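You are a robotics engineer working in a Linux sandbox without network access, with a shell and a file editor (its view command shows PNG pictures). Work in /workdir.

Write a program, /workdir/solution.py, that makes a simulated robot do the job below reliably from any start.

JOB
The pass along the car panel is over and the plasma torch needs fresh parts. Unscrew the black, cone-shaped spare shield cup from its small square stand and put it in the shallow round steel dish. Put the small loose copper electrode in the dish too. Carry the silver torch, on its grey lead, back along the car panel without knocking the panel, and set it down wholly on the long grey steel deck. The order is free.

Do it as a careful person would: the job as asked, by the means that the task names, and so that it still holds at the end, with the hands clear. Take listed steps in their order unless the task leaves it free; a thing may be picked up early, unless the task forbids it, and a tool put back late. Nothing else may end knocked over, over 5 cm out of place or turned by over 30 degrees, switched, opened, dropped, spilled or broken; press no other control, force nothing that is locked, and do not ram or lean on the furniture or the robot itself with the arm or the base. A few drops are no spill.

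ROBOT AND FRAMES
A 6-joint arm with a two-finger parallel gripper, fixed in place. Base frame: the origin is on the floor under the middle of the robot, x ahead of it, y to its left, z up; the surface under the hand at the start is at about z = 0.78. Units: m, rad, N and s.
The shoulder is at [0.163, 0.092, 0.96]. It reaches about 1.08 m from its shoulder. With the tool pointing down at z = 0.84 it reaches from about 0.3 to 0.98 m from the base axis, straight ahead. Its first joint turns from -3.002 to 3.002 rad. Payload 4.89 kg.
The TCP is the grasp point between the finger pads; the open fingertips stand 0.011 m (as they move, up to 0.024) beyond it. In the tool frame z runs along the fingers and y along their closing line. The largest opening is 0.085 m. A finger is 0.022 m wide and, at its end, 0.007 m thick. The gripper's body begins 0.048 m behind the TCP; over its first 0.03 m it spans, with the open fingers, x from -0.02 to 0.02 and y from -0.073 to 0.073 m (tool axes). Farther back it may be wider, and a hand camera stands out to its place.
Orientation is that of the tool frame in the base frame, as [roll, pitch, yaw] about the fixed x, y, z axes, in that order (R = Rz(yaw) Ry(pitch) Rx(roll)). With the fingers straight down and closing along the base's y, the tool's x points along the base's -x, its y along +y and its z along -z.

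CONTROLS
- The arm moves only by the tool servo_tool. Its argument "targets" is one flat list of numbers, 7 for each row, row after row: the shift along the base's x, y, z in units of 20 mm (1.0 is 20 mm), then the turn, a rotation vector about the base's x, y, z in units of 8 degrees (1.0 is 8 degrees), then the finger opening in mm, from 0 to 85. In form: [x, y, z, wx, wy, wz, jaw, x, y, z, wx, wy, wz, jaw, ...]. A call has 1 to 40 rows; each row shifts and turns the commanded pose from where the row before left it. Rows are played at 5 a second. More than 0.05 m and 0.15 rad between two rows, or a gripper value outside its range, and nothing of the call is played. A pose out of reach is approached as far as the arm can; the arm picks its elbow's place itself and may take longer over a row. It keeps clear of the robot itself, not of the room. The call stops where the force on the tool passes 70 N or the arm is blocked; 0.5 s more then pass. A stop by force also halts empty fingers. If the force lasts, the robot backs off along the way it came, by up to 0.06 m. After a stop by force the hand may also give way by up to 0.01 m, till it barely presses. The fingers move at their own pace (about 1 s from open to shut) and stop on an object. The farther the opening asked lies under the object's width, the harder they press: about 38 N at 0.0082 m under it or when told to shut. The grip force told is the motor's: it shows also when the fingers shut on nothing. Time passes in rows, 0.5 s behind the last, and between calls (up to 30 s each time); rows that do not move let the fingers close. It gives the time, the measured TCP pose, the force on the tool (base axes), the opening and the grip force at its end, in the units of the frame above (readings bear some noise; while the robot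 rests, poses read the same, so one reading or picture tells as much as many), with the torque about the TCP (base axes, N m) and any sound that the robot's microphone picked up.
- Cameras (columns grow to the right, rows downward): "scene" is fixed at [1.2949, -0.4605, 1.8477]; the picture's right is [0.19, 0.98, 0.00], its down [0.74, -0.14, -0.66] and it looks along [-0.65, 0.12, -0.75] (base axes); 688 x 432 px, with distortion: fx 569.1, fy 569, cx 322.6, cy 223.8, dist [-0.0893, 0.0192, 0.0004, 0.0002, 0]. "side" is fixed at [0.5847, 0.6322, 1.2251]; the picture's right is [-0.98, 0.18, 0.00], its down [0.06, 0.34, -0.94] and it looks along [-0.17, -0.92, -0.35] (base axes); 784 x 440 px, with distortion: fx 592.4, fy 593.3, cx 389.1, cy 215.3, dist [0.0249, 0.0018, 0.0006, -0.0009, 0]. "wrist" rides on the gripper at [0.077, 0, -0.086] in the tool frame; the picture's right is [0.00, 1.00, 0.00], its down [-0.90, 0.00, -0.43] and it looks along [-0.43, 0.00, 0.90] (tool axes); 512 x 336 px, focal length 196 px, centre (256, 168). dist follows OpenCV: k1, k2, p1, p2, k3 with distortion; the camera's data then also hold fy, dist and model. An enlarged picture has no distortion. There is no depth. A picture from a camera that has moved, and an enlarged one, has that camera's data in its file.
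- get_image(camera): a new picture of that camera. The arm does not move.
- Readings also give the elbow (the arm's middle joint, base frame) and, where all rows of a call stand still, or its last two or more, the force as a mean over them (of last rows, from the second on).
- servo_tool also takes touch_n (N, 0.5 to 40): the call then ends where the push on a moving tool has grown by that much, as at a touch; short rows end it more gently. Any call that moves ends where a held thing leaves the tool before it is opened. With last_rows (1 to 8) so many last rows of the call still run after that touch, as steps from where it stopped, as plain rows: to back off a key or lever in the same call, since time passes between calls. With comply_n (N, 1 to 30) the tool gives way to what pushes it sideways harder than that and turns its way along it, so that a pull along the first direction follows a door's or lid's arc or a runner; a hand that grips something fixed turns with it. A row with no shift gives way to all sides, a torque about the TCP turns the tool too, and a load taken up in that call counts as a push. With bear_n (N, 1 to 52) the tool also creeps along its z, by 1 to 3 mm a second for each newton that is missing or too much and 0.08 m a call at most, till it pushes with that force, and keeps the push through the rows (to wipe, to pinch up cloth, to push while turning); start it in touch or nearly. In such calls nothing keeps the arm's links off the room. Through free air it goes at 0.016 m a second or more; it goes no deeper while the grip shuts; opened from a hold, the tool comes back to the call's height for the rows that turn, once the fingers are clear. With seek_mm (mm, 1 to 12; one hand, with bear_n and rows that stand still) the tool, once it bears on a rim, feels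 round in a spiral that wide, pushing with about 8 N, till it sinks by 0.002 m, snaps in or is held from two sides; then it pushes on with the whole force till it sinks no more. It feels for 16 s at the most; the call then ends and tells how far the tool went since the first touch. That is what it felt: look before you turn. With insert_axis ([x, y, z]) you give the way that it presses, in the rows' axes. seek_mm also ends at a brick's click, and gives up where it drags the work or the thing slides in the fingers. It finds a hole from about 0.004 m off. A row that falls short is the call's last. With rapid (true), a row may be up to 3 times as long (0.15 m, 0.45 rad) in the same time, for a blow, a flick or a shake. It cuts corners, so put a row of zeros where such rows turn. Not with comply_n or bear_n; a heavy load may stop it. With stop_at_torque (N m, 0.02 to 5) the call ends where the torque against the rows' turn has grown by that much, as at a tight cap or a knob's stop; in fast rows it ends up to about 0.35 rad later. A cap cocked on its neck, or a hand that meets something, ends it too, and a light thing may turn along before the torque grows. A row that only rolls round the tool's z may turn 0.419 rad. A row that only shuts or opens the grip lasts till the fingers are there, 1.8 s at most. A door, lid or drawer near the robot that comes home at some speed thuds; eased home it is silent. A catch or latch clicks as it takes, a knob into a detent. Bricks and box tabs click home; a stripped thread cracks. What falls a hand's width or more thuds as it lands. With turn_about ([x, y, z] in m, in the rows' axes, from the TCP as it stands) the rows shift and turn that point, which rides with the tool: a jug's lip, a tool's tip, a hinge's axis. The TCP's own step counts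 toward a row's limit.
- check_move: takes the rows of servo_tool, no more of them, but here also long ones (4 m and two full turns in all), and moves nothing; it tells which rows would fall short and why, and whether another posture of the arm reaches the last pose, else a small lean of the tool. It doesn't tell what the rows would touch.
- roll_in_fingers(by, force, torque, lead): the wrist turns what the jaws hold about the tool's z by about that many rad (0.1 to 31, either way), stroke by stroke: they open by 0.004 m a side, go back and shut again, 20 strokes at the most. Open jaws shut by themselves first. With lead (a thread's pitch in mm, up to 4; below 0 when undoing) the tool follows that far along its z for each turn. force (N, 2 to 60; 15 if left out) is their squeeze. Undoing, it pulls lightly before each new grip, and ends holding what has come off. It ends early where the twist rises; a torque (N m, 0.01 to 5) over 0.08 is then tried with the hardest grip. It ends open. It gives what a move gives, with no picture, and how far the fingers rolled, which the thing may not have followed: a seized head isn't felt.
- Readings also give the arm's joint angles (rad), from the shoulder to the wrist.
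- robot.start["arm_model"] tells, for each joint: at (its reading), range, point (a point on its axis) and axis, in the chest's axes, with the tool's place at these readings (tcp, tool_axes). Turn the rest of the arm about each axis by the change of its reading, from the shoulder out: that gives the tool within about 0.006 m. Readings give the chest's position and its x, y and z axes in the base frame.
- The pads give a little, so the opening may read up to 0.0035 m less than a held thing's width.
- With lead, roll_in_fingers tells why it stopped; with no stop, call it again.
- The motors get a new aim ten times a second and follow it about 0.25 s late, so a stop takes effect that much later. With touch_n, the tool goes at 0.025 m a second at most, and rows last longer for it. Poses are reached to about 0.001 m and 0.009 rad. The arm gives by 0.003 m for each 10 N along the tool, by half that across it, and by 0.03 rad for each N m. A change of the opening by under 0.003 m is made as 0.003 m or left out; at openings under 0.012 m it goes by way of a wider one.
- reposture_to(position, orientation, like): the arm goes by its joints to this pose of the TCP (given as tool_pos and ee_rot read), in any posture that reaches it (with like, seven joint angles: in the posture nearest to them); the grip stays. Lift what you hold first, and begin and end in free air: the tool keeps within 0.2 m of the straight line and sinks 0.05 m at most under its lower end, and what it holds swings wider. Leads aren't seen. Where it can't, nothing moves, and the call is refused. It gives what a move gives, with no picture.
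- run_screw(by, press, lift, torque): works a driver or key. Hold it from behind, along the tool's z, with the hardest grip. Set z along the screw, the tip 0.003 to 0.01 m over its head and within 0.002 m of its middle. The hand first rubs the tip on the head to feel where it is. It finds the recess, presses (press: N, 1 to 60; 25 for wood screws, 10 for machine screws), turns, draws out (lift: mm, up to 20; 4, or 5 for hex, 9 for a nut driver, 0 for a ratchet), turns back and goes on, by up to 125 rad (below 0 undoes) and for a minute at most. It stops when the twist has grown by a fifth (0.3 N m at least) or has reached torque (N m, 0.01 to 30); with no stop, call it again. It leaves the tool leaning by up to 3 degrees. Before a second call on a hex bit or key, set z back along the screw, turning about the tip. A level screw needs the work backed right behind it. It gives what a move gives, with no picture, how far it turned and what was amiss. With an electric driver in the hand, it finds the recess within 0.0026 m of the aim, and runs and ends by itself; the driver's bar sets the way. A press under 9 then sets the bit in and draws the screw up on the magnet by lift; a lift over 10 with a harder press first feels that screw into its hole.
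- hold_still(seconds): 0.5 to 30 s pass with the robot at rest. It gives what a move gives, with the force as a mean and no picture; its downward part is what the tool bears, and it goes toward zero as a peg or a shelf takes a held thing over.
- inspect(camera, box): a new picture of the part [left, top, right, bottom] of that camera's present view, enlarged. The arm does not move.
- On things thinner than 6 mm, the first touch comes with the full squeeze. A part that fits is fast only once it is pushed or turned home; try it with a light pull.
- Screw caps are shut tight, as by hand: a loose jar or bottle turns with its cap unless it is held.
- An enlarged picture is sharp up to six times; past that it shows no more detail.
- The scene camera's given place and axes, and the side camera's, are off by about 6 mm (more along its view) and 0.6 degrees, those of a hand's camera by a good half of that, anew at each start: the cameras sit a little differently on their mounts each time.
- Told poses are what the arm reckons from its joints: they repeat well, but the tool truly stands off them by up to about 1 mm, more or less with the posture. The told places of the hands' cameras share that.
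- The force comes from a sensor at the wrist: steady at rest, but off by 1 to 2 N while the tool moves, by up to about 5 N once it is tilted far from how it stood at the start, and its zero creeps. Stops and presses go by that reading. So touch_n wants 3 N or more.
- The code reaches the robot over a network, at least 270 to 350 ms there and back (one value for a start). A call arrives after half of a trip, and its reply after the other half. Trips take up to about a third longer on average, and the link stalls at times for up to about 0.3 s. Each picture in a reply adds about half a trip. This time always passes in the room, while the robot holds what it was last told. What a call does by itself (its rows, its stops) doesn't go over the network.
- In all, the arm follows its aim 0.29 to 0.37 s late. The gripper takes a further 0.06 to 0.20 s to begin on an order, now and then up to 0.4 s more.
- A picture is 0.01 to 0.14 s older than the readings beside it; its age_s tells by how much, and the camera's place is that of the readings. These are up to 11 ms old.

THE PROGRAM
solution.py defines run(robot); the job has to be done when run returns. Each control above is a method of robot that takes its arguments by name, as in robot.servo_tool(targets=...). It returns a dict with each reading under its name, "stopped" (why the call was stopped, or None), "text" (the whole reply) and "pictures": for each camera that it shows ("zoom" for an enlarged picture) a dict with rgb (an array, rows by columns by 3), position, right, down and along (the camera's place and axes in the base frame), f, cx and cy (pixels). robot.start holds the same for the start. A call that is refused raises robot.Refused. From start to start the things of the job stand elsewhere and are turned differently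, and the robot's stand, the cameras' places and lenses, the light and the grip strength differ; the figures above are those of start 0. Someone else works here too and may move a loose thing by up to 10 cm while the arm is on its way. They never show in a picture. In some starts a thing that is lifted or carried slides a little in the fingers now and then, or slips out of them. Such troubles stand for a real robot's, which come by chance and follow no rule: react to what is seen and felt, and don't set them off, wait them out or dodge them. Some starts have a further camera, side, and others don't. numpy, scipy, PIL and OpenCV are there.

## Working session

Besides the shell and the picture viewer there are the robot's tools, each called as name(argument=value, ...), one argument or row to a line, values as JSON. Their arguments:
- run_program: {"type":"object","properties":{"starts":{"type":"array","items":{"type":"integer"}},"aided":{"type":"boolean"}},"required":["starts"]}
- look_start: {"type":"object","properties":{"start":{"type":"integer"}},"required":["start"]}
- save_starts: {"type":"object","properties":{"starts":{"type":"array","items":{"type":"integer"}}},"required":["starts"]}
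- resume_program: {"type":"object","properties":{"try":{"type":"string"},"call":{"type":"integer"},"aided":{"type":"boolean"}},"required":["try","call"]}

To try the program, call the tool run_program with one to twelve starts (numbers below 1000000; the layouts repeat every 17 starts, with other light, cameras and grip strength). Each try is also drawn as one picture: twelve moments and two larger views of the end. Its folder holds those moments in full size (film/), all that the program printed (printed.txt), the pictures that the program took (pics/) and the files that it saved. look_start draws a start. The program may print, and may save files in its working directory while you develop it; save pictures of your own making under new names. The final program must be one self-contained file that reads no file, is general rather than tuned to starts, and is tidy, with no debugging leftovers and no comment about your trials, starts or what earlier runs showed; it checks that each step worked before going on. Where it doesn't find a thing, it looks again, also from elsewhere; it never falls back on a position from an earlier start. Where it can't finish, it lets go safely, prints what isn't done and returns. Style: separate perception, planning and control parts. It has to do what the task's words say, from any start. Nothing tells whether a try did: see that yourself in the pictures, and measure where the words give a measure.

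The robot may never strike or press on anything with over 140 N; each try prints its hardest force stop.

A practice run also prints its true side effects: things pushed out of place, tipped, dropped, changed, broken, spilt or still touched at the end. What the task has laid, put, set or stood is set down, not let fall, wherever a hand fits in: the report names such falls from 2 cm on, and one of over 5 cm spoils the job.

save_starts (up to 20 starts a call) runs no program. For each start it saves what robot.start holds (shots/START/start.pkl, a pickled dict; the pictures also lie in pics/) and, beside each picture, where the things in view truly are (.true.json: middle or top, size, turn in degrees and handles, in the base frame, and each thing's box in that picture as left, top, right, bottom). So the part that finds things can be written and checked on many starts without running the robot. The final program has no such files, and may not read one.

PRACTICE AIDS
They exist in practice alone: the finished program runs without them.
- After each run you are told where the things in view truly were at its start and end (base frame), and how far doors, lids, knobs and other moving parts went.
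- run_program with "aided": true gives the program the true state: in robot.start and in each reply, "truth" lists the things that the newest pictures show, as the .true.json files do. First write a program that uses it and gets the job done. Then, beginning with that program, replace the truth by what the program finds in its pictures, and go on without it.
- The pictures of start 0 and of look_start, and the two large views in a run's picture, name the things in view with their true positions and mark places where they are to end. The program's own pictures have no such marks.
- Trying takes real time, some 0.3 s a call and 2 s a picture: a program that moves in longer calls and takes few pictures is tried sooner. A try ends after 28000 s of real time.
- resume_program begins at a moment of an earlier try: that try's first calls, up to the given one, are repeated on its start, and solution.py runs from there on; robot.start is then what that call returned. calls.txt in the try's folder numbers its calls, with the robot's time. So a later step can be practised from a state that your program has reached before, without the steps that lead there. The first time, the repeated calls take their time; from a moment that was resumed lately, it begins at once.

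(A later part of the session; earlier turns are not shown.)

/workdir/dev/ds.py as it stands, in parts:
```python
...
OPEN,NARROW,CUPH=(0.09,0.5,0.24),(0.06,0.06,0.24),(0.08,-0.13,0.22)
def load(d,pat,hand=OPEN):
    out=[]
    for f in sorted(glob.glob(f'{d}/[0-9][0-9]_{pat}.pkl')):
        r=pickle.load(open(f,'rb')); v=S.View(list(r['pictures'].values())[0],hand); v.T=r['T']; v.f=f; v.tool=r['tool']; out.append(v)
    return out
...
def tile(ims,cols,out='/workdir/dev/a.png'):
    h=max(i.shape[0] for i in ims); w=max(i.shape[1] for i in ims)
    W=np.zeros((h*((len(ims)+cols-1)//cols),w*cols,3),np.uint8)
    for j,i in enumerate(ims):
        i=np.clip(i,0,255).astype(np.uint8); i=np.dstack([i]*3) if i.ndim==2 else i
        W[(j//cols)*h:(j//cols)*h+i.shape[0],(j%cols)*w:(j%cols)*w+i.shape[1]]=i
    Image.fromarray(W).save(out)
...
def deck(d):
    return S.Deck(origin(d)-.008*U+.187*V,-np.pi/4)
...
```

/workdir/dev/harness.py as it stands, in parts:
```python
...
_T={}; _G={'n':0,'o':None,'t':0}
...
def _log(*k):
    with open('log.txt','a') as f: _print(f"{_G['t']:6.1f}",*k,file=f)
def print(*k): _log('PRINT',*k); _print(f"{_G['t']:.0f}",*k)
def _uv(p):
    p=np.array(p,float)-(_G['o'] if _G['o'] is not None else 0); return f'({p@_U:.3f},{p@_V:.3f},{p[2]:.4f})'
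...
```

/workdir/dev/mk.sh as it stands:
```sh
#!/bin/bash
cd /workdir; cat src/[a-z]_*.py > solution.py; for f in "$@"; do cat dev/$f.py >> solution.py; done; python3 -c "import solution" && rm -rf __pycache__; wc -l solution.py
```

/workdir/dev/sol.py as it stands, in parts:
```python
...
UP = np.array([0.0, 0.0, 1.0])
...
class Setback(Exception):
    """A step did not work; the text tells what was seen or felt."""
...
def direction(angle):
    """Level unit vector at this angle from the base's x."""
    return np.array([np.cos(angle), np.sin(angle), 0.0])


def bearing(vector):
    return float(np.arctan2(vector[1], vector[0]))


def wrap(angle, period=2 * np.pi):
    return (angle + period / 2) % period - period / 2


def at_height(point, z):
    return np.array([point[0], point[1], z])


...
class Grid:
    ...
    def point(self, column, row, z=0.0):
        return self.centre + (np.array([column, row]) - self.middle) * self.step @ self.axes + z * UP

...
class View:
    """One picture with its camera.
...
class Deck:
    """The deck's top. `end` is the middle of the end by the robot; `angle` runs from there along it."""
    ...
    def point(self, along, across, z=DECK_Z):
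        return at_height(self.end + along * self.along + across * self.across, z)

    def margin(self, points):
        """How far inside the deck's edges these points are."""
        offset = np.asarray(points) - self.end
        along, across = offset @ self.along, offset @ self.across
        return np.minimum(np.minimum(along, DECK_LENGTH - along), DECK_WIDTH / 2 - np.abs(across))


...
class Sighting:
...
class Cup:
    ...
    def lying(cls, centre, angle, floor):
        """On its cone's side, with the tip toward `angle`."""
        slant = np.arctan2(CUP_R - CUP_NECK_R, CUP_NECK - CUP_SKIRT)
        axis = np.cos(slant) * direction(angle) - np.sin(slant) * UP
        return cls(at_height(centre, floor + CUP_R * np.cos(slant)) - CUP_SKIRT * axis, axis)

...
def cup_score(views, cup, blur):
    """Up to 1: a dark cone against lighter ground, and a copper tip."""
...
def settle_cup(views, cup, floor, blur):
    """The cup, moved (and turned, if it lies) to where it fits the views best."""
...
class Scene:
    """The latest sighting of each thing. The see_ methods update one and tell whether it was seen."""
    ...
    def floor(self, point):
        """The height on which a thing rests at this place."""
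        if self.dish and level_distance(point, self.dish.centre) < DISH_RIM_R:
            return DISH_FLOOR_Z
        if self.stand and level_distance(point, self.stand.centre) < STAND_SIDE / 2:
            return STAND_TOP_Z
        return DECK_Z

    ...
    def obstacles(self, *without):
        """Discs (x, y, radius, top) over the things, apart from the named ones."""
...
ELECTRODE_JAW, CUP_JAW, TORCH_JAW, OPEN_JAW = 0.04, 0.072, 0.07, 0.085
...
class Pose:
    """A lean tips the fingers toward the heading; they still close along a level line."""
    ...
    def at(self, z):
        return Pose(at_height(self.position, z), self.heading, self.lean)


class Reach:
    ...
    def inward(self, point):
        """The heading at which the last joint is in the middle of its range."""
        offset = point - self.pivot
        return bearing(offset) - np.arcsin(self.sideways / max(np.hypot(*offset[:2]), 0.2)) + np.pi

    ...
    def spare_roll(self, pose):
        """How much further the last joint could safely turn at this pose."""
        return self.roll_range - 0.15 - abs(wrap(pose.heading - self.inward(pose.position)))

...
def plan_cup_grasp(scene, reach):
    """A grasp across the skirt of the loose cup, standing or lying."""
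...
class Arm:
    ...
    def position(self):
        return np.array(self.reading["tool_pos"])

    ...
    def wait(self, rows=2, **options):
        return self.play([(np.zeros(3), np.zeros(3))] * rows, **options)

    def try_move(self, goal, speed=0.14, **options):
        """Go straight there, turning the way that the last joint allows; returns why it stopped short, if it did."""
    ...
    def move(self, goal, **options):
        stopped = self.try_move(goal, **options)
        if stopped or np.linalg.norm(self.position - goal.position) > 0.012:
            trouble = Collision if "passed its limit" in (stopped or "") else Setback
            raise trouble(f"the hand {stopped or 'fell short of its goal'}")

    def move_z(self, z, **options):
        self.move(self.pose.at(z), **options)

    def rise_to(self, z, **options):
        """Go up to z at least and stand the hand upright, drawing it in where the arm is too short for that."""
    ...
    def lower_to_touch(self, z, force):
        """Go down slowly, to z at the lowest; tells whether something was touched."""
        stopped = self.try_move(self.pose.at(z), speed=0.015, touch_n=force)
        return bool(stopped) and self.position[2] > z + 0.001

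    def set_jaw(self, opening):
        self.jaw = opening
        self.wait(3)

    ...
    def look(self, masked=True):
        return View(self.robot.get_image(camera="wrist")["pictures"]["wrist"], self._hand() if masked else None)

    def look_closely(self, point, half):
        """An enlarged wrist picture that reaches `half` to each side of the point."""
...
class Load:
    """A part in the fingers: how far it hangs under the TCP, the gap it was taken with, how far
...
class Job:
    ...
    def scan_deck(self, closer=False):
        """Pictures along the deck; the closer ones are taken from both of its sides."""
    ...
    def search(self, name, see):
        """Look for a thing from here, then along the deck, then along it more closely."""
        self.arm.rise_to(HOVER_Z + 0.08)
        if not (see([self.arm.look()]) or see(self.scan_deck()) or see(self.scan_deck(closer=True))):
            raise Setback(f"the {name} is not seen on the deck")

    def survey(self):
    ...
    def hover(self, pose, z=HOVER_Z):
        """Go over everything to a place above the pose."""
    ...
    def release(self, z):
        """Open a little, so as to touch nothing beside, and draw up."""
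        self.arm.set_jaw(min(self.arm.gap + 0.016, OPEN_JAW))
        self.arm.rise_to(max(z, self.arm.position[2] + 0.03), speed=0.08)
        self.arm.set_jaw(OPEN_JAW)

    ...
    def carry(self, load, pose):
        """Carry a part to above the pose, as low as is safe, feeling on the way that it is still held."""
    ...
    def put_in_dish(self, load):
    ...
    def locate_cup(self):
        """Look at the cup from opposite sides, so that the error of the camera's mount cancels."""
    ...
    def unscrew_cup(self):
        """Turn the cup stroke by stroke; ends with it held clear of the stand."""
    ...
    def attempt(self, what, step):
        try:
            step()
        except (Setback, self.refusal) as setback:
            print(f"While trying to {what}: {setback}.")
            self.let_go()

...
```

View /workdir/dev/a.png

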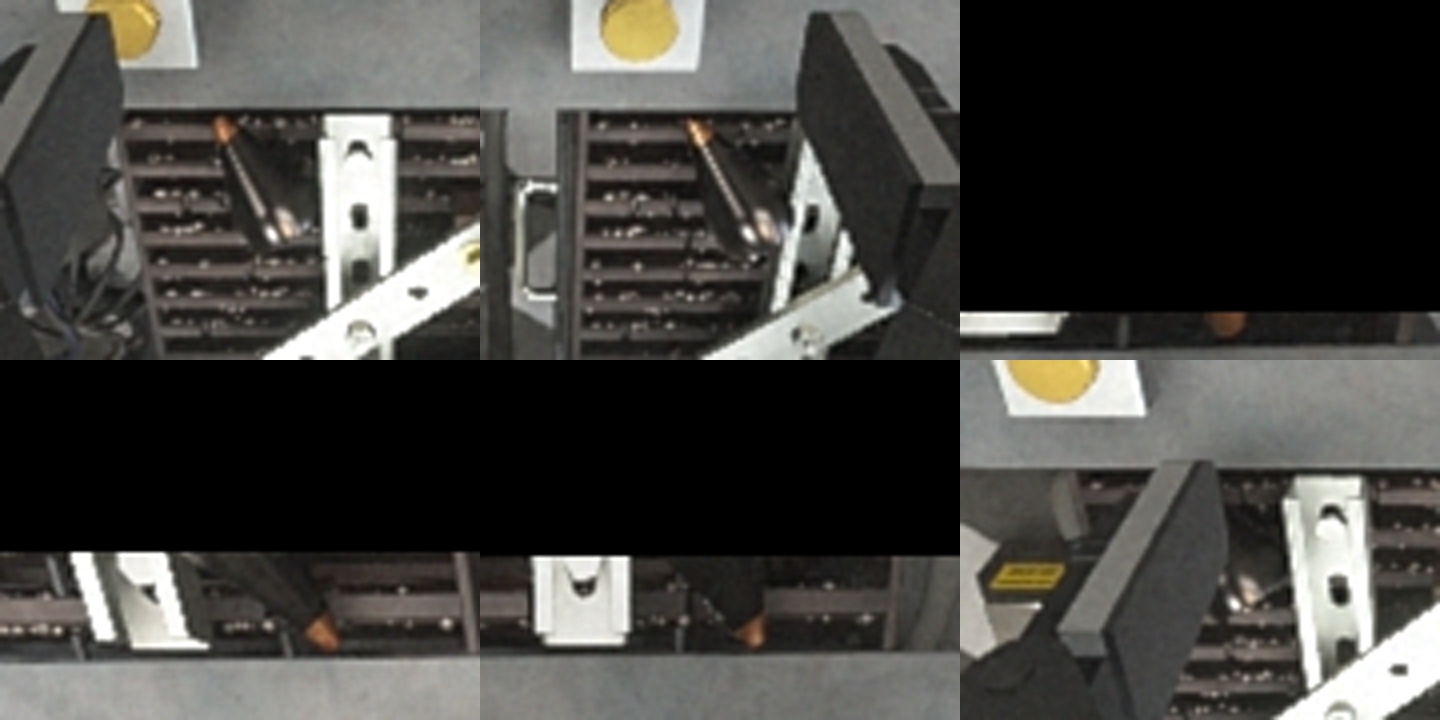

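```bash
cd /workdir; python3 - <<'E'
import pickle,glob,re,numpy as np
for d in sorted(glob.glob('runs/01[3-8]_*')):
    out=[]
    for f in sorted(glob.glob(d+'/[0-9][0-9]_p.pkl'))[:30]:
        r=pickle.load(open(f,'rb')); t=r['T'].get('spare shield cup')
        if t and 0.045<r.get('gap',0)<0.052: out.append(f"{r['tool'][0][2]-t['foot_top_z'][0]:.3f}/t{t['tilt']}")
    L=open(d+'/log.txt').read().split('\n')
    touch=[re.search(r',(0\.\d{4})\)',l).group(1)+'/'+l.split('gap ')[1][:6] for l in L if "{'touch_n': 4}" in l]
    print(d[5:],out,touch)
E
grep -B3 -A8 "0.0316" runs/014_start7/log.txt | cut -c1-170
```

```text
013_start0 [] ['0.8231/0.0495']
013_start20 [] ['0.8239/0.05 3']
013_start5 ['0.030/t0', '0.029/t0'] ['0.8601/0.0318']
013_start9 [] ['0.8229/0.0499']
014_start0 ['0.030/t0', '0.029/t1'] ['0.8245/0.0125', '0.8196/0.0125', '0.8232/0.0495']
014_start16 ['0.029/t1', '0.028/t0'] ['0.8192/0.0129', '0.8227/0.05 2']
014_start18 ['0.028/t0', '0.028/t0'] ['0.8201/0.0123', '0.8220/0.0488']
014_start19 ['0.029/t0', '0.030/t0'] ['0.8197/0.0127', '0.8232/0.0497']
014_start20 ['0.029/t0', '0.029/t0'] ['0.8202/0.0112', '0.8232/0.05 3']
014_start22 ['0.029/t0', '0.029/t0'] ['0.8231/0.0491']
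014_start23 ['0.030/t1', '0.029/t1'] ['0.8194/0.0125', '0.8229/0.0502']
014_start24 ['0.032/t1', '0.032/t0'] ['0.8201/0.0128', '0.8258/0.0488']
014_start26 [] []
014_start5 ['0.030/t0', '0.029/t0'] ['0.8232/0.0497']
014_start7 [] ['0.8601/0.0316']
014_start9 [] []
015_start22 ['0.029/t0', '0.029/t0'] ['0.8194/0.0124', '0.8229/0.0497']
015_start26 ['0.030/t1', '0.029/t0'] ['0.8198/0.0127', '0.8233/0.05 4']
015_start27 ['0.030/t1', '0.030/t0'] ['0.8197/0.0127', '0.8229/0.0499']
015_start28 [] []
015_start29 ['0.030/t0', '0.029/t0'] ['0.8196/0.0125', '0.8232/0.05 3']
015_start30 ['0.029/t0', '0.029/t1'] ['0.8191/0.0124', '0.8228/0.0496']
015_start31 ['0.029/t0', '0.029/t0'] ['0.8193/0.0123', '0.8223/0.0488']
015_start32 ['0.030/t0', '0.030/t0'] ['0.8195/0.0124', '0.8234/0.05 3']
015_start33 ['0.030/t1', '0.029/t0'] ['0.8199/0.0127', '0.8230/0.05 4']
015_start5 ['0.028/t0', '0.028/t0'] ['0.8191/0.0123', '0.8224/0.0497']
015_start7 ['0.028/t0', '0.029/t0'] ['0.8357/0.0 21', '0.8225/0.0492']
015_start9 ['0.029/t0', '0.030/t0'] ['0.8196/0.0129', '0.8234/0.0499']
1058.0 put_in_dish
1058.0   plan_drop (0.202,0.324,0.8235) h-80 0.0s
1060.6    . 5  (0.199,0.108,0.8706) h-80 [-1.6, 0.8, -1.0] tz 0.0 gap 0.0488 25.8 
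1063.2    . 5  (0.192,0.158,0.8719) h-80 [-1.4, 0.5, -1.5] tz -0.01 gap 0.0316 26.9 
1065.0    . 4  (0.192,0.158,0.9020) h-80 [-1.5, 0.5, -1.8] tz -0.03 gap 0.0316 26.6 
1067.0    . 5  (0.185,0.207,0.9013) h-80 [-1.6, 0.5, -0.8] tz -0.01 gap 0.0316 26.8 
1069.0    . 5  (0.177,0.257,0.9016) h-80 [-1.6, 0.1, -1.2] tz -0.01 gap 0.0316 27.0 
1071.0    . 5  (0.171,0.307,0.9015) h-80 [-1.6, -0.4, -1.3] tz 0.0 gap 0.0316 27.2 
1073.0    . 4  (0.164,0.350,0.9008) h-80 [-1.1, 0.5, -1.1] tz -0.01 gap 0.0316 26.5 
1073.0    pic 113 get_image
1073.0   find_dish (0.206,0.326,0.0000) a0 s0.71 err7.9 [true (0.199,0.324,0.8010) y33.0 t0] 0.0s
1073.0   plan_drop (0.206,0.326,0.8235) h-80 0.0s
1075.3    . 4  (0.207,0.326,0.9020) h-80 [-1.8, 1.4, -1.5] tz -0.02 gap 0.0316 26.4 
1079.5    . 29 {'touch_n': 4} (0.207,0.326,0.8601) h-80 [-1.8, 0.7, 1.4] tz 0.0 gap 0.0316 27.1 ['stopped in row 16: the force on the tool changed by as much as was ask']
1081.5    . 3  (0.207,0.326,0.8601) h-80 [-1.46, 0.77, 0.89] tz 0.01 gap 0.048 0.0 
1083.9    . 7  (0.206,0.326,0.9600) h-80 [-1.3, 0.4, -0.5] tz -0.02 gap 0.048 0.1 
1086.1    . 3  (0.207,0.326,0.9599) h-80 [-1.25, 0.44, -0.48] tz -0.03 gap 0.0848 0.0 
1086.1 check_dish
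1087.5    . 2  (0.173,0.349,0.9599) h-80 [-1.6, 0.8, 0.7] tz 0.01 gap 0.0848 0.0 
1087.5    pic 114 get_image
1087.5   find_dish (0.206,0.326,0.0000) a0 s0.77 err7.9 [true (0.199,0.324,0.8010) y33.0 t0] 0.0s
1087.5    pic 115 inspectTraceback (most recent call last):
  File "<stdin>", line 7, in <module>
FileNotFoundError: [Errno 2] No such file or directory: 'runs/016_start28/log.txt'
```

```bash
cd /workdir; cat > dev/gather.py <<'E'


def _gather(robot):
    job=Job(robot); arm=job.arm; job.survey(); sc=job.scene
    rng=np.random.default_rng(int(abs(robot.start['pictures']['wrist']['rgb'].sum()))%100000)
    job.attempt('el',job.move_electrode)
    job.locate_cup(); load=job.unscrew_cup(); sc.cup=None
    P=lambda u,v:_G['o']+u*_U+v*_V
    def room(p):
        o=sc.obstacles('cup'); return (np.hypot(*(o[:,:2]-p[:2]).T)-o[:,2]).min()
    def free(r,us=(0.1,0.5),vs=(0.05,0.33)):
        for _ in range(2000):
            p=P(rng.uniform(*us),rng.uniform(*vs))
            if room(p)>r: return p
        return p
    def true(): return np.array(_T['spare shield cup']['centre']),_T['spare shield cup']['tilt']
    tags=[]
    def shoot(kind,ang,closer=False):
        first=_G['n']+1
        job.scan_deck(); c,tilt=true()
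        p=c+rng.uniform(0,0.12)*direction(rng.uniform(0,7)); p=p if sc.deck.margin(p)>0.04 else c+0.12*(sc.deck.point(0.3,0)-c)/np.linalg.norm(sc.deck.point(0.3,0)-c)
        for t in (90,-90):
            job.hover(Pose(at_height(p,0.8),arm.reach.inward(p)+np.radians(t)),1.04); arm.look()
        m=c+rng.normal(0,0.005,3)
        for t in (-155,25):
            job.hover(Pose(m,arm.reach.inward(m)+np.radians(t))); arm.look_closely(m,0.075)
        c,tilt=true()
        tags.append(dict(kind=kind,first=first,ang=ang,centre=c,tilt=tilt,deck=(sc.deck.end,sc.deck.angle),dish=sc.dish.centre,stand=sc.stand.centre,o=_G['o'],clutter=sc.clutter)); _pickle.dump(tags,open('tags.pkl','wb'))
        _log('TAG',kind,ang,_uv(c),tilt)
    def pick(ang):
        c,tilt=true()
        if tilt<45: sc.cup=Cup(at_height(c,sc.floor(c)),UP)
        else: sc.cup=Cup.lying(c-0.0165*direction(ang),ang,sc.floor(c))
        g=plan_cup_grasp(sc,arm.reach); job.hover(g)
        arm.jaw=CUP_JAW; arm.move(g.at(arm.position[2])); arm.try_move(g,touch_n=6); arm.set_jaw(0)
        _log('PICK',arm.gap); 
        if arm.gap<0.04: raise Setback('pick')
        rel=wrap(ang-arm.heading); sc.cup=None
        return rel
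    # a drop from 7 cm, upright
    p=free(0.14,(0.3,0.5),(0.17,0.22)); job.carry(load,Pose(p,arm.reach.inward(p)+np.pi-0.4)); arm.move_z(0.88); arm.set_jaw(OPEN_JAW); arm.rise_to(1.0); arm.look(); _log('DROP',_uv(p),_uv(true()[0]),true()[1])
    if true()[1]<45:
        shoot('upright',0); pick(0); arm.move_z(0.87); arm.move(Pose(arm.position,arm.reach.inward(p)+np.pi-0.4)); arm.move(Pose(at_height(p,0.87),arm.heading,0.9)); arm.move_z(0.823); arm.set_jaw(OPEN_JAW); arm.wait(5); arm.move_z(0.95); arm.rise_to(1.0); arm.look()
    c,tilt=true(); _log('TOPPLE',_uv(c),tilt)
    job.hover(Pose(c,arm.reach.inward(c))); v=arm.look_closely(c,0.075)
    best=max((Cup.lying(c-0.0165*direction(a),a,0.78) for a in np.radians(np.arange(0,360,10))),key=lambda k:cup_score([v],k,0.006))
    ang=bearing(settle_cup([v],best,sc.floor,0.003).axis)
    shoot('plain',ang)
    def beside(centre,r):
        for _ in range(300):
            a=rng.uniform(0,7); p=centre+r*direction(a)
            if sc.deck.margin(p)>0.05 and room(p)>0.028: return p,a+np.pi/2*rng.choice([-1,1])+rng.uniform(-.3,.3)
        return free(0.07),0
    places=[('plain',free(0.07),rng.uniform(0,7)),('dish side',*beside(sc.dish.centre,0.122)),('stand side',*beside(sc.stand.centre,0.088)),
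            ('edge',free(0.06,vs=(0.345,0.355)),np.radians(-135+rng.uniform(-50,50))),('slats',P(0.335,-0.04),np.radians(rng.choice([45,-135])+rng.uniform(-25,25)))]
    for kind,p,a in places:
        rel=pick(ang); arm.move_z(0.90,speed=0.06)
        h=wrap(a-rel)
        if arm.reach.spare_roll(Pose(p,h))<0: h+=0.35; a+=0.35
        tcp=p-0.02*direction(a)
        arm.move(Pose(tcp,h).at(0.90),speed=0.1); arm.move_z(0.83); arm.lower_to_touch(0.80,4); job.release(0.93)
        ang=a; shoot(kind,ang)
    c,tilt=true(); rel=pick(ang)
    job.put_in_dish(Load('cup',arm.position[2]-0.78,arm.gap,ahead=0.02*np.cos(rel)))
    shoot('in dish',arm.heading+rel); arm.rise_to(1.1)
_run=_gather
E
dev/mk.sh harness gather
```

```text
1580 solution.py
```

run_program(
  starts=[0,1,2,4,5,7,10,13],
  aided=true,
)

```text
start 0: the program ran to its end; ended at 444 s after 190 calls; force stops 0; side effects: none; picture: runs/019_start0/film.png
truly, at the start (base frame, m): left cup stand middle [0.624, -0.083, 0.797], turned 135.0 degrees; spare shield cup middle [0.624, -0.083, 0.84], turned 135.0 degrees; steel parts dish middle [0.481, 0.054, 0.801], turned -135.0 degrees; spare electrode middle [0.789, -0.247, 0.785], turned -92.0 degrees; plasma torch middle [0.227, -0.636, 0.871], turned 133.0 degrees; steel deck top [1.068, -0.502, 0.78], turned 135.0 degrees; near right strap nut middle [0.527, -0.465, 0.812], turned 135.0 degrees; near right strap middle [0.554, -0.466, 0.805], turned to -0.0 degrees (shut 0.0, open 50.0); shield cup middle [0.309, -0.558, 0.809], turned 133.0 degrees
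truly, at the end (base frame, m): left cup stand middle [0.624, -0.082, 0.797], turned 135.0 degrees; spare shield cup middle [0.602, 0.055, 0.797], turned -15.0 degrees; steel parts dish middle [0.481, 0.054, 0.801], turned -135.0 degrees; spare electrode middle [0.516, 0.043, 0.799], turned -106.0 degrees; plasma torch middle [0.227, -0.636, 0.871], turned 133.0 degrees; steel deck top [1.068, -0.502, 0.78], turned 135.0 degrees; tape measure middle [0.571, 0.154, 0.813], turned -145.0 degrees
truly, parts that move: near right strap turns from 0 (shut) to 50 (open) degrees: -0 at the start, -0 to -0 on the way, -0 at the end
Traceback (most recent call last):
  File "solution.py", line 1513, in run
    try: _run(_Robot(robot))
         ~~~~^^^^^^^^^^^^^^^
  File "solution.py", line 1571, in _gather
    rel=pick(ang); arm.move_z(0.90,speed=0.06)
  File "solution.py", line 1548, in pick
    g=plan_cup_grasp(sc,arm.reach); job.hover(g)
  File "solution.py", line 1501, in g
    t=_time.process_time(); r=f(*a,**k); _log(' ',f.__name__,_desc(r,key),f'{_time.process_time()-t:.1f}s'); return r
                              ~^^^^^^^^
  File "solution.py", line 822, in plan_cup_grasp
    return best_pose(choices, CUP_JAW, scene.obstacles("cup", "stand"), reach)
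  File "solution.py", line 797, in best_pose
    raise Setback("the place is out of reach, or there is no room for the hand")
<run_path>.Setback: the place is out of reach, or there is no room for the hand

start 1: the program ran to its end; ended at 359 s after 167 calls; force stops 0; side effects: cup peg/cap on the floor; picture: runs/019_start1/film.png
truly, at the start (base frame, m): left cup stand middle [0.668, -0.039, 0.797], turned 135.0 degrees; spare shield cup middle [0.668, -0.039, 0.84], turned 135.0 degrees; steel parts dish middle [0.766, 0.053, 0.801], turned -49.0 degrees; spare electrode middle [0.83, -0.194, 0.785], turned -134.0 degrees; plasma torch middle [0.262, -0.6, 0.871], turned 133.0 degrees; steel deck top [1.103, -0.467, 0.78], turned 135.0 degrees; tape measure middle [0.615, 0.198, 0.813], turned -145.0 degrees
truly, at the end (base frame, m): left cup stand middle [0.669, -0.039, 0.797], turned 137.0 degrees; spare shield cup middle [1.104, -0.127, 0.727], turned -42.0 degrees; steel parts dish middle [0.766, 0.053, 0.801], turned -49.0 degrees; spare electrode middle [0.795, 0.035, 0.799], turned -122.0 degrees; plasma torch middle [0.262, -0.6, 0.871], turned 133.0 degrees; marker pen middle [1.223, -0.474, 0.789], turned 135.0 degrees
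truly, parts that move: near right strap turns from 0 (shut) to 50 (open) degrees: -0 at the start, -0 to -0 on the way, -0 at the end; near left strap turns from 0 (shut) to 50 (open) degrees: 0 at the start, 0 to 0 on the way, 0 at the end
Traceback (most recent call last):
  File "solution.py", line 1513, in run
    try: _run(_Robot(robot))
         ~~~~^^^^^^^^^^^^^^^
  File "solution.py", line 1575, in _gather
    arm.move(Pose(tcp,h).at(0.90),speed=0.1); arm.move_z(0.83); arm.lower_to_touch(0.80,4); job.release(0.93)
                                              ~~~~~~~~~~^^^^^^
  File "solution.py", line 959, in move_z
    self.move(self.pose.at(z), **options)
    ~~~~~~~~~^^^^^^^^^^^^^^^^^^^^^^^^^^^^
  File "solution.py", line 956, in move
    raise trouble(f"the hand {stopped or 'fell short of its goal'}")
<run_path>.Setback: the hand stopped in row 3: the held thing left the tool; the commanded pose is now the measured one

start 2: the program ran to its end; ended at 670 s after 294 calls; force stops 0; side effects: none; picture: runs/019_start2/film.png
truly, at the start (base frame, m): left cup stand middle [0.608, -0.212, 0.797], turned 135.0 degrees; spare shield cup middle [0.608, -0.212, 0.84], turned 135.0 degrees; steel parts dish middle [0.74, -0.008, 0.801], turned 44.0 degrees; spare electrode middle [0.841, -0.084, 0.785], turned -169.0 degrees; plasma torch middle [0.227, -0.636, 0.871], turned 133.0 degrees; steel deck top [1.068, -0.502, 0.78], turned 135.0 degrees; shield cup middle [0.309, -0.558, 0.809], turned 133.0 degrees; near right strap nut middle [0.527, -0.465, 0.812], turned 135.0 degrees; near right strap middle [0.554, -0.466, 0.805], turned to -0.0 degrees (shut 0.0, open 50.0)
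truly, at the end (base frame, m): left cup stand middle [0.619, -0.213, 0.797], turned 135.0 degrees; spare shield cup middle [0.729, 0.011, 0.811], turned -145.0 degrees; steel parts dish middle [0.74, -0.008, 0.801], turned 44.0 degrees; spare electrode middle [0.756, -0.038, 0.799], turned -150.0 degrees; plasma torch middle [0.227, -0.636, 0.871], turned 133.0 degrees; steel deck top [1.068, -0.502, 0.78], turned 135.0 degrees; tape measure middle [0.555, 0.025, 0.813], turned -145.0 degrees
truly, parts that move: near right strap turns from 0 (shut) to 50 (open) degrees: -0 at the start, -0 to -0 on the way, -0 at the end

start 4: the program ran to its end; ended at 491 s after 209 calls; force stops 0; side effects: cup peg/cap is still touched; picture: runs/019_start4/film.png
truly, at the start (base frame, m): left cup stand middle [0.682, -0.095, 0.797], turned 135.0 degrees; spare shield cup middle [0.682, -0.095, 0.84], turned 135.0 degrees; steel parts dish middle [0.689, 0.067, 0.801], turned 135.0 degrees; spare electrode middle [0.763, -0.059, 0.785], turned 28.0 degrees; plasma torch middle [0.262, -0.671, 0.871], turned 133.0 degrees; steel deck top [1.103, -0.537, 0.78], turned 135.0 degrees; near right strap nut middle [0.562, -0.5, 0.812], turned 135.0 degrees; near right strap middle [0.589, -0.501, 0.805], turned to -0.0 degrees (shut 0.0, open 50.0); shield cup middle [0.344, -0.594, 0.809], turned 133.0 degrees
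truly, at the end (base frame, m): left cup stand middle [0.682, -0.095, 0.797], turned 135.0 degrees; spare shield cup middle [0.935, -0.156, 0.885], turned -72.0 degrees; steel parts dish middle [0.688, 0.071, 0.801], turned 136.0 degrees; spare electrode middle [0.707, 0.042, 0.799], turned 28.0 degrees; plasma torch middle [0.262, -0.671, 0.871], turned 133.0 degrees; steel deck top [1.103, -0.537, 0.78], turned 135.0 degrees; tape measure middle [0.629, 0.142, 0.813], turned -145.0 degrees
truly, parts that move: near right strap turns from 0 (shut) to 50 (open) degrees: -0 at the start, -0 to -0 on the way, -0 at the end; near left strap turns from 0 (shut) to 50 (open) degrees: 0 at the start, 0 to 0 on the way, 0 at the end
Traceback (most recent call last):
  File "solution.py", line 1513, in run
    try: _run(_Robot(robot))
         ~~~~^^^^^^^^^^^^^^^
  File "solution.py", line 1575, in _gather
    arm.move(Pose(tcp,h).at(0.90),speed=0.1); arm.move_z(0.83); arm.lower_to_touch(0.80,4); job.release(0.93)
    ~~~~~~~~^^^^^^^^^^^^^^^^^^^^^^^^^^^^^^^^
  File "solution.py", line 956, in move
    raise trouble(f"the hand {stopped or 'fell short of its goal'}")
<run_path>.Setback: the hand fell short of its goal

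start 5: the program ran to its end; ended at 380 s after 164 calls; force stops 0; side effects: none; picture: runs/019_start5/film.png
truly, at the start (base frame, m): left cup stand middle [0.671, -0.204, 0.797], turned 135.0 degrees; spare shield cup middle [0.671, -0.204, 0.84], turned 135.0 degrees; steel parts dish middle [0.678, -0.042, 0.801], turned 135.0 degrees; spare electrode middle [0.918, -0.239, 0.785], turned 179.0 degrees; plasma torch middle [0.298, -0.636, 0.871], turned 133.0 degrees; steel deck top [1.138, -0.502, 0.78], turned 135.0 degrees; tape measure middle [0.618, 0.033, 0.813], turned -145.0 degrees
truly, at the end (base frame, m): left cup stand middle [0.67, -0.204, 0.797], turned 135.0 degrees; spare shield cup middle [0.736, -0.199, 0.797], turned -19.0 degrees; steel parts dish middle [0.677, -0.041, 0.801], turned 135.0 degrees; spare electrode middle [0.677, -0.082, 0.799], turned 179.0 degrees; plasma torch middle [0.298, -0.636, 0.871], turned 133.0 degrees; steel deck top [1.138, -0.502, 0.78], turned 135.0 degrees; tape measure middle [0.618, 0.033, 0.813], turned -145.0 degrees; near right strap middle [0.625, -0.466, 0.805], turned to -0.0 degrees (shut 0.0, open 50.0); near right strap nut middle [0.598, -0.465, 0.812], turned 135.0 degrees
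truly, parts that move: near right strap turns from 0 (shut) to 50 (open) degrees: -0 at the start, -0 to -0 on the way, -0 at the end
Traceback (most recent call last):
  File "solution.py", line 1513, in run
    try: _run(_Robot(robot))
         ~~~~^^^^^^^^^^^^^^^
  File "solution.py", line 1575, in _gather
    arm.move(Pose(tcp,h).at(0.90),speed=0.1); arm.move_z(0.83); arm.lower_to_touch(0.80,4); job.release(0.93)
    ~~~~~~~~^^^^^^^^^^^^^^^^^^^^^^^^^^^^^^^^
  File "solution.py", line 956, in move
    raise trouble(f"the hand {stopped or 'fell short of its goal'}")
<run_path>.Setback: the hand stopped in row 7: the held thing left the tool; the commanded pose is now the measured one

start 7: the program ran to its end; ended at 581 s after 248 calls; force stops 0; side effects: none; picture: runs/019_start7/film.png
truly, at the start (base frame, m): left cup stand middle [0.528, -0.18, 0.797], turned 135.0 degrees; spare shield cup middle [0.528, -0.18, 0.84], turned 135.0 degrees; steel parts dish middle [0.702, 0.053, 0.801], turned 33.0 degrees; spare electrode middle [0.608, -0.149, 0.785], turned 49.0 degrees; plasma torch middle [0.227, -0.636, 0.871], turned 133.0 degrees; tape measure middle [0.474, 0.057, 0.813], turned -145.0 degrees
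truly, at the end (base frame, m): left cup stand middle [0.524, -0.179, 0.797], turned 135.0 degrees; spare shield cup middle [0.654, -0.236, 0.797], turned -72.0 degrees; steel parts dish middle [0.702, 0.053, 0.801], turned 33.0 degrees; spare electrode middle [0.725, 0.03, 0.799], turned 50.0 degrees; plasma torch middle [0.227, -0.636, 0.871], turned 133.0 degrees; steel deck top [1.068, -0.502, 0.78], turned 135.0 degrees; near right strap middle [0.554, -0.466, 0.805], turned to -0.0 degrees (shut 0.0, open 50.0); near right strap nut middle [0.527, -0.465, 0.812], turned 135.0 degrees; tape measure middle [0.474, 0.057, 0.813], turned -145.0 degrees; shield cup middle [0.309, -0.558, 0.809], turned 133.0 degrees
truly, parts that move: near right strap turns from 0 (shut) to 50 (open) degrees: -0 at the start, -0 to -0 on the way, -0 at the end
Traceback (most recent call last):
  File "solution.py", line 1513, in run
    try: _run(_Robot(robot))
         ~~~~^^^^^^^^^^^^^^^
  File "solution.py", line 1575, in _gather
    arm.move(Pose(tcp,h).at(0.90),speed=0.1); arm.move_z(0.83); arm.lower_to_touch(0.80,4); job.release(0.93)
    ~~~~~~~~^^^^^^^^^^^^^^^^^^^^^^^^^^^^^^^^
  File "solution.py", line 956, in move
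    raise trouble(f"the hand {stopped or 'fell short of its goal'}")
<run_path>.Setback: the hand stopped in row 18: the held thing left the tool; the commanded pose is now the measured one

start 10: the program ran to its end; ended at 691 s after 299 calls; force stops 0; side effects: none; picture: runs/019_start10/film.png
truly, at the start (base frame, m): left cup stand middle [0.574, -0.133, 0.797], turned 135.0 degrees; spare shield cup middle [0.574, -0.133, 0.84], turned 135.0 degrees; steel parts dish middle [0.581, 0.03, 0.801], turned 135.0 degrees; spare electrode middle [0.774, 0.048, 0.785], turned 163.0 degrees; plasma torch middle [0.227, -0.636, 0.871], turned 133.0 degrees; steel deck top [1.068, -0.502, 0.78], turned 135.0 degrees; shield cup middle [0.309, -0.558, 0.809], turned 133.0 degrees; near right strap nut middle [0.527, -0.465, 0.812], turned 135.0 degrees; near right strap middle [0.554, -0.466, 0.805], turned to -0.0 degrees (shut 0.0, open 50.0)
truly, at the end (base frame, m): left cup stand middle [0.574, -0.133, 0.797], turned 135.0 degrees; spare shield cup middle [0.59, 0.016, 0.811], turned -14.0 degrees; steel parts dish middle [0.579, 0.034, 0.801], turned 135.0 degrees; spare electrode middle [0.594, 0.076, 0.799], turned 163.0 degrees; plasma torch middle [0.227, -0.636, 0.871], turned 133.0 degrees; steel deck top [1.068, -0.502, 0.78], turned 135.0 degrees; tape measure middle [0.521, 0.104, 0.813], turned -145.0 degrees
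truly, parts that move: near right strap turns from 0 (shut) to 50 (open) degrees: -0 at the start, -0 to -0 on the way, -0 at the end

start 13: the program ran to its end; ended at 654 s after 293 calls; force stops 0; side effects: none; picture: runs/019_start13/film.png
truly, at the start (base frame, m): left cup stand middle [0.58, -0.184, 0.797], turned 135.0 degrees; spare shield cup middle [0.58, -0.184, 0.84], turned 135.0 degrees; steel parts dish middle [0.641, -0.02, 0.801], turned 51.0 degrees; spare electrode middle [0.82, -0.109, 0.785], turned 119.0 degrees; plasma torch middle [0.227, -0.636, 0.871], turned 133.0 degrees; steel deck top [1.068, -0.502, 0.78], turned 135.0 degrees; tape measure middle [0.527, 0.053, 0.813], turned -145.0 degrees
truly, at the end (base frame, m): left cup stand middle [0.58, -0.185, 0.797], turned 136.0 degrees; spare shield cup middle [0.624, -0.028, 0.811], turned -42.0 degrees; steel parts dish middle [0.642, -0.02, 0.801], turned 51.0 degrees; spare electrode middle [0.674, 0.0, 0.799], turned 121.0 degrees; plasma torch middle [0.227, -0.636, 0.871], turned 133.0 degrees; steel deck top [1.068, -0.502, 0.78], turned 135.0 degrees; tape measure middle [0.527, 0.053, 0.813], turned -145.0 degrees
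truly, parts that move: near right strap turns from 0 (shut) to 50 (open) degrees: -0 at the start, -0 to -0 on the way, -0 at the end
```

```bash
cd /workdir; for s in 0 1 2 4 5 7 10 13; do echo == $s; grep -E "DROP|TOPPLE|TAG|PICK|left the tool|PRINT" runs/019_start$s/log.txt | cut -c1-125; done; for s in 1 5 7; do echo; grep -B6 "left the tool" runs/019_start$s/log.txt | head -7| cut -c1-150; done
```

```text
== 0
 207.1 DROP (0.431,0.172,0.0000) (0.430,0.172,0.8170) 0
 241.2 TAG upright 0 (0.430,0.172,0.8170) 0
 253.2 PICK 0.0495
 275.1 TOPPLE (0.375,0.205,0.7970) 109
 317.0 TAG plain 2.767195243072093 (0.375,0.205,0.7970) 109
 328.7 PICK 0.0488
 379.0 TAG plain 3.266515946543577 (0.442,0.315,0.7970) 109
 391.1 PICK 0.0499
 443.4 TAG dish side -1.6501736174069563 (0.127,0.254,0.7970) 109
== 1
 233.1 DROP (0.471,0.180,0.0000) (0.471,0.180,0.8170) 0
 266.7 TAG upright 0 (0.471,0.180,0.8170) 0
 278.5 PICK 0.05
 299.2 TOPPLE (0.414,0.204,0.7970) 109
 340.1 TAG plain 2.6819701341989015 (0.414,0.204,0.7970) 109
 352.3 PICK 0.0487
 358.5    . 3  (0.496,0.306,0.8309) h147 [-0.7, -0.1, 0.1] tz 0.01 gap 0.0076 1.8 ['heard: thud', 'stopped in row 3: the held
<run_path>.Setback: the hand stopped in row 3: the held thing left the tool; the commanded pose is now the measured one
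== 2
 168.1 DROP (0.465,0.210,0.0000) (0.466,0.210,0.8170) 0
 201.2 TAG upright 0 (0.466,0.210,0.8170) 0
 212.9 PICK 0.0497
 233.1 TOPPLE (0.429,0.213,0.7970) 109
 274.0 TAG plain 2.350759468660822 (0.429,0.213,0.7970) 109
 286.2 PICK 0.0497
 334.9 TAG plain 4.096844147359129 (0.375,0.181,0.7970) 109
 347.4 PICK 0.0497
 404.3 TAG dish side 6.274371356122226 (0.356,0.226,0.7970) 109
 414.7 PICK 0.0481
 461.5 TAG stand side 1.61629070091003 (0.364,0.148,0.7970) 109
 475.2 PICK 0.0499
 525.0 TAG edge -2.201165557494849 (0.485,0.348,0.7970) 109
 537.1 PICK 0.0497
 587.4 TAG slats -2.4212362128747213 (0.334,-0.041,0.7970) 109
 600.1 PICK 0.0497
 667.3 TAG in dish 2.0237637871252785 (0.247,0.313,0.8110) 108
== 4
 172.6 DROP (0.438,0.193,0.0000) (0.438,0.192,0.8170) 0
 205.6 TAG upright 0 (0.438,0.192,0.8170) 0
 217.4 PICK 0.0496
 238.7 TOPPLE (0.392,0.204,0.7970) 109
 280.4 TAG plain 2.374284068725456 (0.392,0.204,0.7970) 109
 292.7 PICK 0.0487
 345.7 TAG plain 1.1136631114137392 (0.467,0.149,0.7970) 109
 359.9 PICK 0.0496
 412.9 TAG dish side 6.541189289851592 (0.246,0.292,0.7970) 109
 423.6 PICK 0.0483
 471.6 TAG stand side 2.1334271782966905 (0.250,0.291,0.7970) 109
 485.0 PICK 0.0496
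== 5
 185.3 DROP (0.488,0.203,0.0000) (0.487,0.202,0.8170) 0
 220.2 TAG upright 0 (0.487,0.202,0.8170) 0
 232.2 PICK 0.0486
 253.2 TOPPLE (0.443,0.205,0.7970) 109
 295.3 TAG plain 2.3382461176513853 (0.443,0.205,0.7970) 109
 307.9 PICK 0.0486
 362.7 TAG plain 5.663726274478025 (0.414,0.314,0.7970) 109
 375.0 PICK 0.0497
 379.8    . 18  (0.296,0.222,0.8998) h-169 [0.1, 0.2, -0.4] tz 0.02 gap 0.0199 1.1 ['stopped in row 7: the held thing left th
<run_path>.Setback: the hand stopped in row 7: the held thing left the tool; the commanded pose is now the measured one
== 7
 204.5 DROP (0.446,0.199,0.0000) (0.440,0.200,0.8170) 0
 237.9 TAG upright 0 (0.440,0.200,0.8170) 0
 249.7 PICK 0.0492
 270.4 TOPPLE (0.401,0.191,0.7970) 109
 311.6 TAG plain 2.160075022355352 (0.401,0.191,0.7970) 109
 323.7 PICK 0.0488
 378.4 TAG plain 6.408079407545463 (0.366,0.117,0.7970) 109
 389.9 PICK 0.0488
 437.7 TAG dish side 6.2193260563371116 (0.252,0.213,0.7970) 109
 449.1 PICK 0.0488
 498.1 TAG stand side 1.6410159169598872 (0.284,0.118,0.7970) 109
 511.7 PICK 0.0492
 562.0 TAG edge -2.3873069617029676 (0.361,0.347,0.7970) 109
 574.1 PICK 0.0492
 581.0    . 22  (0.346,0.035,0.8993) h98 [-1.0, 0.9, 0.5] tz -0.05 gap 0.0056 0.6 ['stopped in row 18: the held thing left th
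<run_path>.Setback: the hand stopped in row 18: the held thing left the tool; the commanded pose is now the measured one
== 10
 174.7 DROP (0.471,0.187,0.0000) (0.470,0.188,0.8170) 0
 207.8 TAG upright 0 (0.470,0.188,0.8170) 0
 219.5 PICK 0.0496
 240.2 TOPPLE (0.427,0.200,0.7970) 109
 281.1 TAG plain 2.308284052937955 (0.427,0.200,0.7970) 109
 293.6 PICK 0.0493
 347.4 TAG plain 6.698826014508809 (0.440,0.190,0.7970) 109
 359.3 PICK 0.0496
 407.3 TAG dish side 6.620781200273246 (0.246,0.193,0.7970) 109
 418.1 PICK 0.0486
 468.2 TAG stand side 4.3515410458153925 (0.151,0.085,0.7970) 109
 482.4 PICK 0.0493
 536.6 TAG edge -2.9632447389666003 (0.347,0.352,0.7970) 109
 548.0 PICK 0.0493
 600.7 TAG slats -2.539747500235481 (0.337,-0.040,0.7970) 108
 613.3 PICK 0.0496
 688.0 TAG in dish 2.698252499764519 (0.146,0.218,0.8110) 109
== 13
 171.8 DROP (0.445,0.217,0.0000) (0.445,0.218,0.8170) 0
 204.0 TAG upright 0 (0.445,0.218,0.8170) 0
 215.0 PICK 0.0496
 235.3 TOPPLE (0.390,0.214,0.7970) 109
 273.9 TAG plain 2.295413996938465 (0.390,0.214,0.7970) 109
 286.0 PICK 0.0496
 333.1 TAG plain 3.823725307905628 (0.408,0.152,0.7970) 109
 345.0 PICK 0.0496
 395.0 TAG dish side 1.6683062182691257 (0.134,0.133,0.7970) 109
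 408.6 PICK 0.0496
 456.8 TAG stand side 3.8201699666657762 (0.194,0.085,0.7970) 109
 468.7 PICK 0.0496
 517.4 TAG edge -2.608061155003107 (0.363,0.347,0.7970) 108
 528.7 PICK 0.0496
 578.0 TAG slats -2.6790928318018365 (0.335,-0.042,0.7970) 109
 590.1 PICK 0.0496
 651.4 TAG in dish -2.6810928318018363 (0.201,0.211,0.8110) 108

 344.5    . 1  (0.434,0.210,0.9198) h154 [-0.9, 0.0, -0.7] tz -0.01 gap 0.072 0.1 
 350.1    . 5 {'touch_n': 6} (0.434,0.211,0.8066) h154 [-0.9, 0.1, 0.4] tz 0.02 gap 0.072 0.1 
 352.3    . 3  (0.434,0.211,0.8067) h154 [-0.8, -0.05, 0.5] tz 0.03 gap 0.0487 42.4 
 352.3 PICK 0.0487
 354.9    . 8  (0.434,0.211,0.8997) h154 [-0.7, -0.6, -1.7] tz -0.02 gap 0.0487 43.2 
 357.0    . 6  (0.495,0.306,0.8999) h147 [-0.9, -0.2, -1.6] tz 0.0 gap 0.0487 42.8 
 358.5    . 3  (0.496,0.306,0.8309) h147 [-0.7, -0.1, 0.1] tz 0.01 gap 0.0076 1.8 ['heard: thud', 'stopped in row 3: the held thing left the tool; the

 365.5    . 6  (0.394,0.311,0.9200) h145 [0.5, 0.1, 0.3] tz 0.05 gap 0.0851 0.1 
 367.2    . 1  (0.393,0.310,0.9197) h145 [0.3, 0.2, 0.3] tz 0.04 gap 0.0724 0.2 
 372.8    . 5 {'touch_n': 6} (0.393,0.310,0.8057) h144 [0.3, 0.2, 0.4] tz 0.05 gap 0.0724 0.1 
 375.0    . 3  (0.393,0.310,0.8061) h144 [0.1, 0.3, 0.58] tz 0.05 gap 0.0497 41.5 
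 375.0 PICK 0.0497
 377.6    . 8  (0.393,0.310,0.9002) h144 [0.4, 0.6, -1.4] tz 0.02 gap 0.0497 42.2 
 379.8    . 18  (0.296,0.222,0.8998) h-169 [0.1, 0.2, -0.4] tz 0.02 gap 0.0199 1.1 ['stopped in row 7: the held thing left the tool; the commanded pos

 564.5    . 5  (0.361,0.367,0.9199) h-137 [-1.4, 0.3, 0.4] tz -0.05 gap 0.0852 0.1 
 566.3    . 1  (0.361,0.367,0.9201) h-137 [-1.2, 0.8, 0.3] tz -0.04 gap 0.0724 0.0 
 571.9    . 5 {'touch_n': 6} (0.362,0.367,0.8062) h-137 [-1.4, 1.0, 0.2] tz -0.01 gap 0.0724 0.1 
 574.1    . 3  (0.362,0.367,0.8062) h-137 [-1.34, 0.86, 0.51] tz -0.03 gap 0.0492 26.2 
 574.1 PICK 0.0492
 576.7    . 8  (0.362,0.367,0.8993) h-137 [-1.0, 0.7, -1.4] tz -0.05 gap 0.0488 27.0 
 581.0    . 22  (0.346,0.035,0.8993) h98 [-1.0, 0.9, 0.5] tz -0.05 gap 0.0056 0.6 ['stopped in row 18: the held thing left the tool; the commanded pos
```

```bash
cd /workdir/dev; cat > cs.py <<'E'
from ds import *
def pic(d,n,hand=OPEN):
    r=pickle.load(open(f'/workdir/runs/{d}/{n:02d}_p.pkl','rb')); p=list(r['pictures'].values())[0]; v=S.View(p,hand); v.T=r['T']; v.raw=np.array(p['rgb']); v.tool=r['tool']; v.name=f'{d[4:]}#{n}'; return v
def cases():
    for d in sorted(glob.glob('/workdir/runs/019_*')):
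        for t in pickle.load(open(d+'/tags.pkl','rb')):
            t['run']=d.split('/')[-1]; yield t
def scene(t):
    sc=S.Scene(S.Deck(*t['deck'])); sc.dish=S.Sighting(t['dish'],0,1); sc.stand=S.Sighting(t['stand'],0,1); sc.cup_screwed_on=False; sc.clutter=t['clutter']; return sc
E
python3 - <<'E'
from cs import *
ims=[]
for t in cases():
    if t['kind'] in('slats','in dish'):
        ims+=[cv2.resize(pic(t['run'],t['first']+k).raw,(384,252),interpolation=cv2.INTER_AREA) for k in (4,5)]
tile(ims,4)
E
```

```text
(no output)
```

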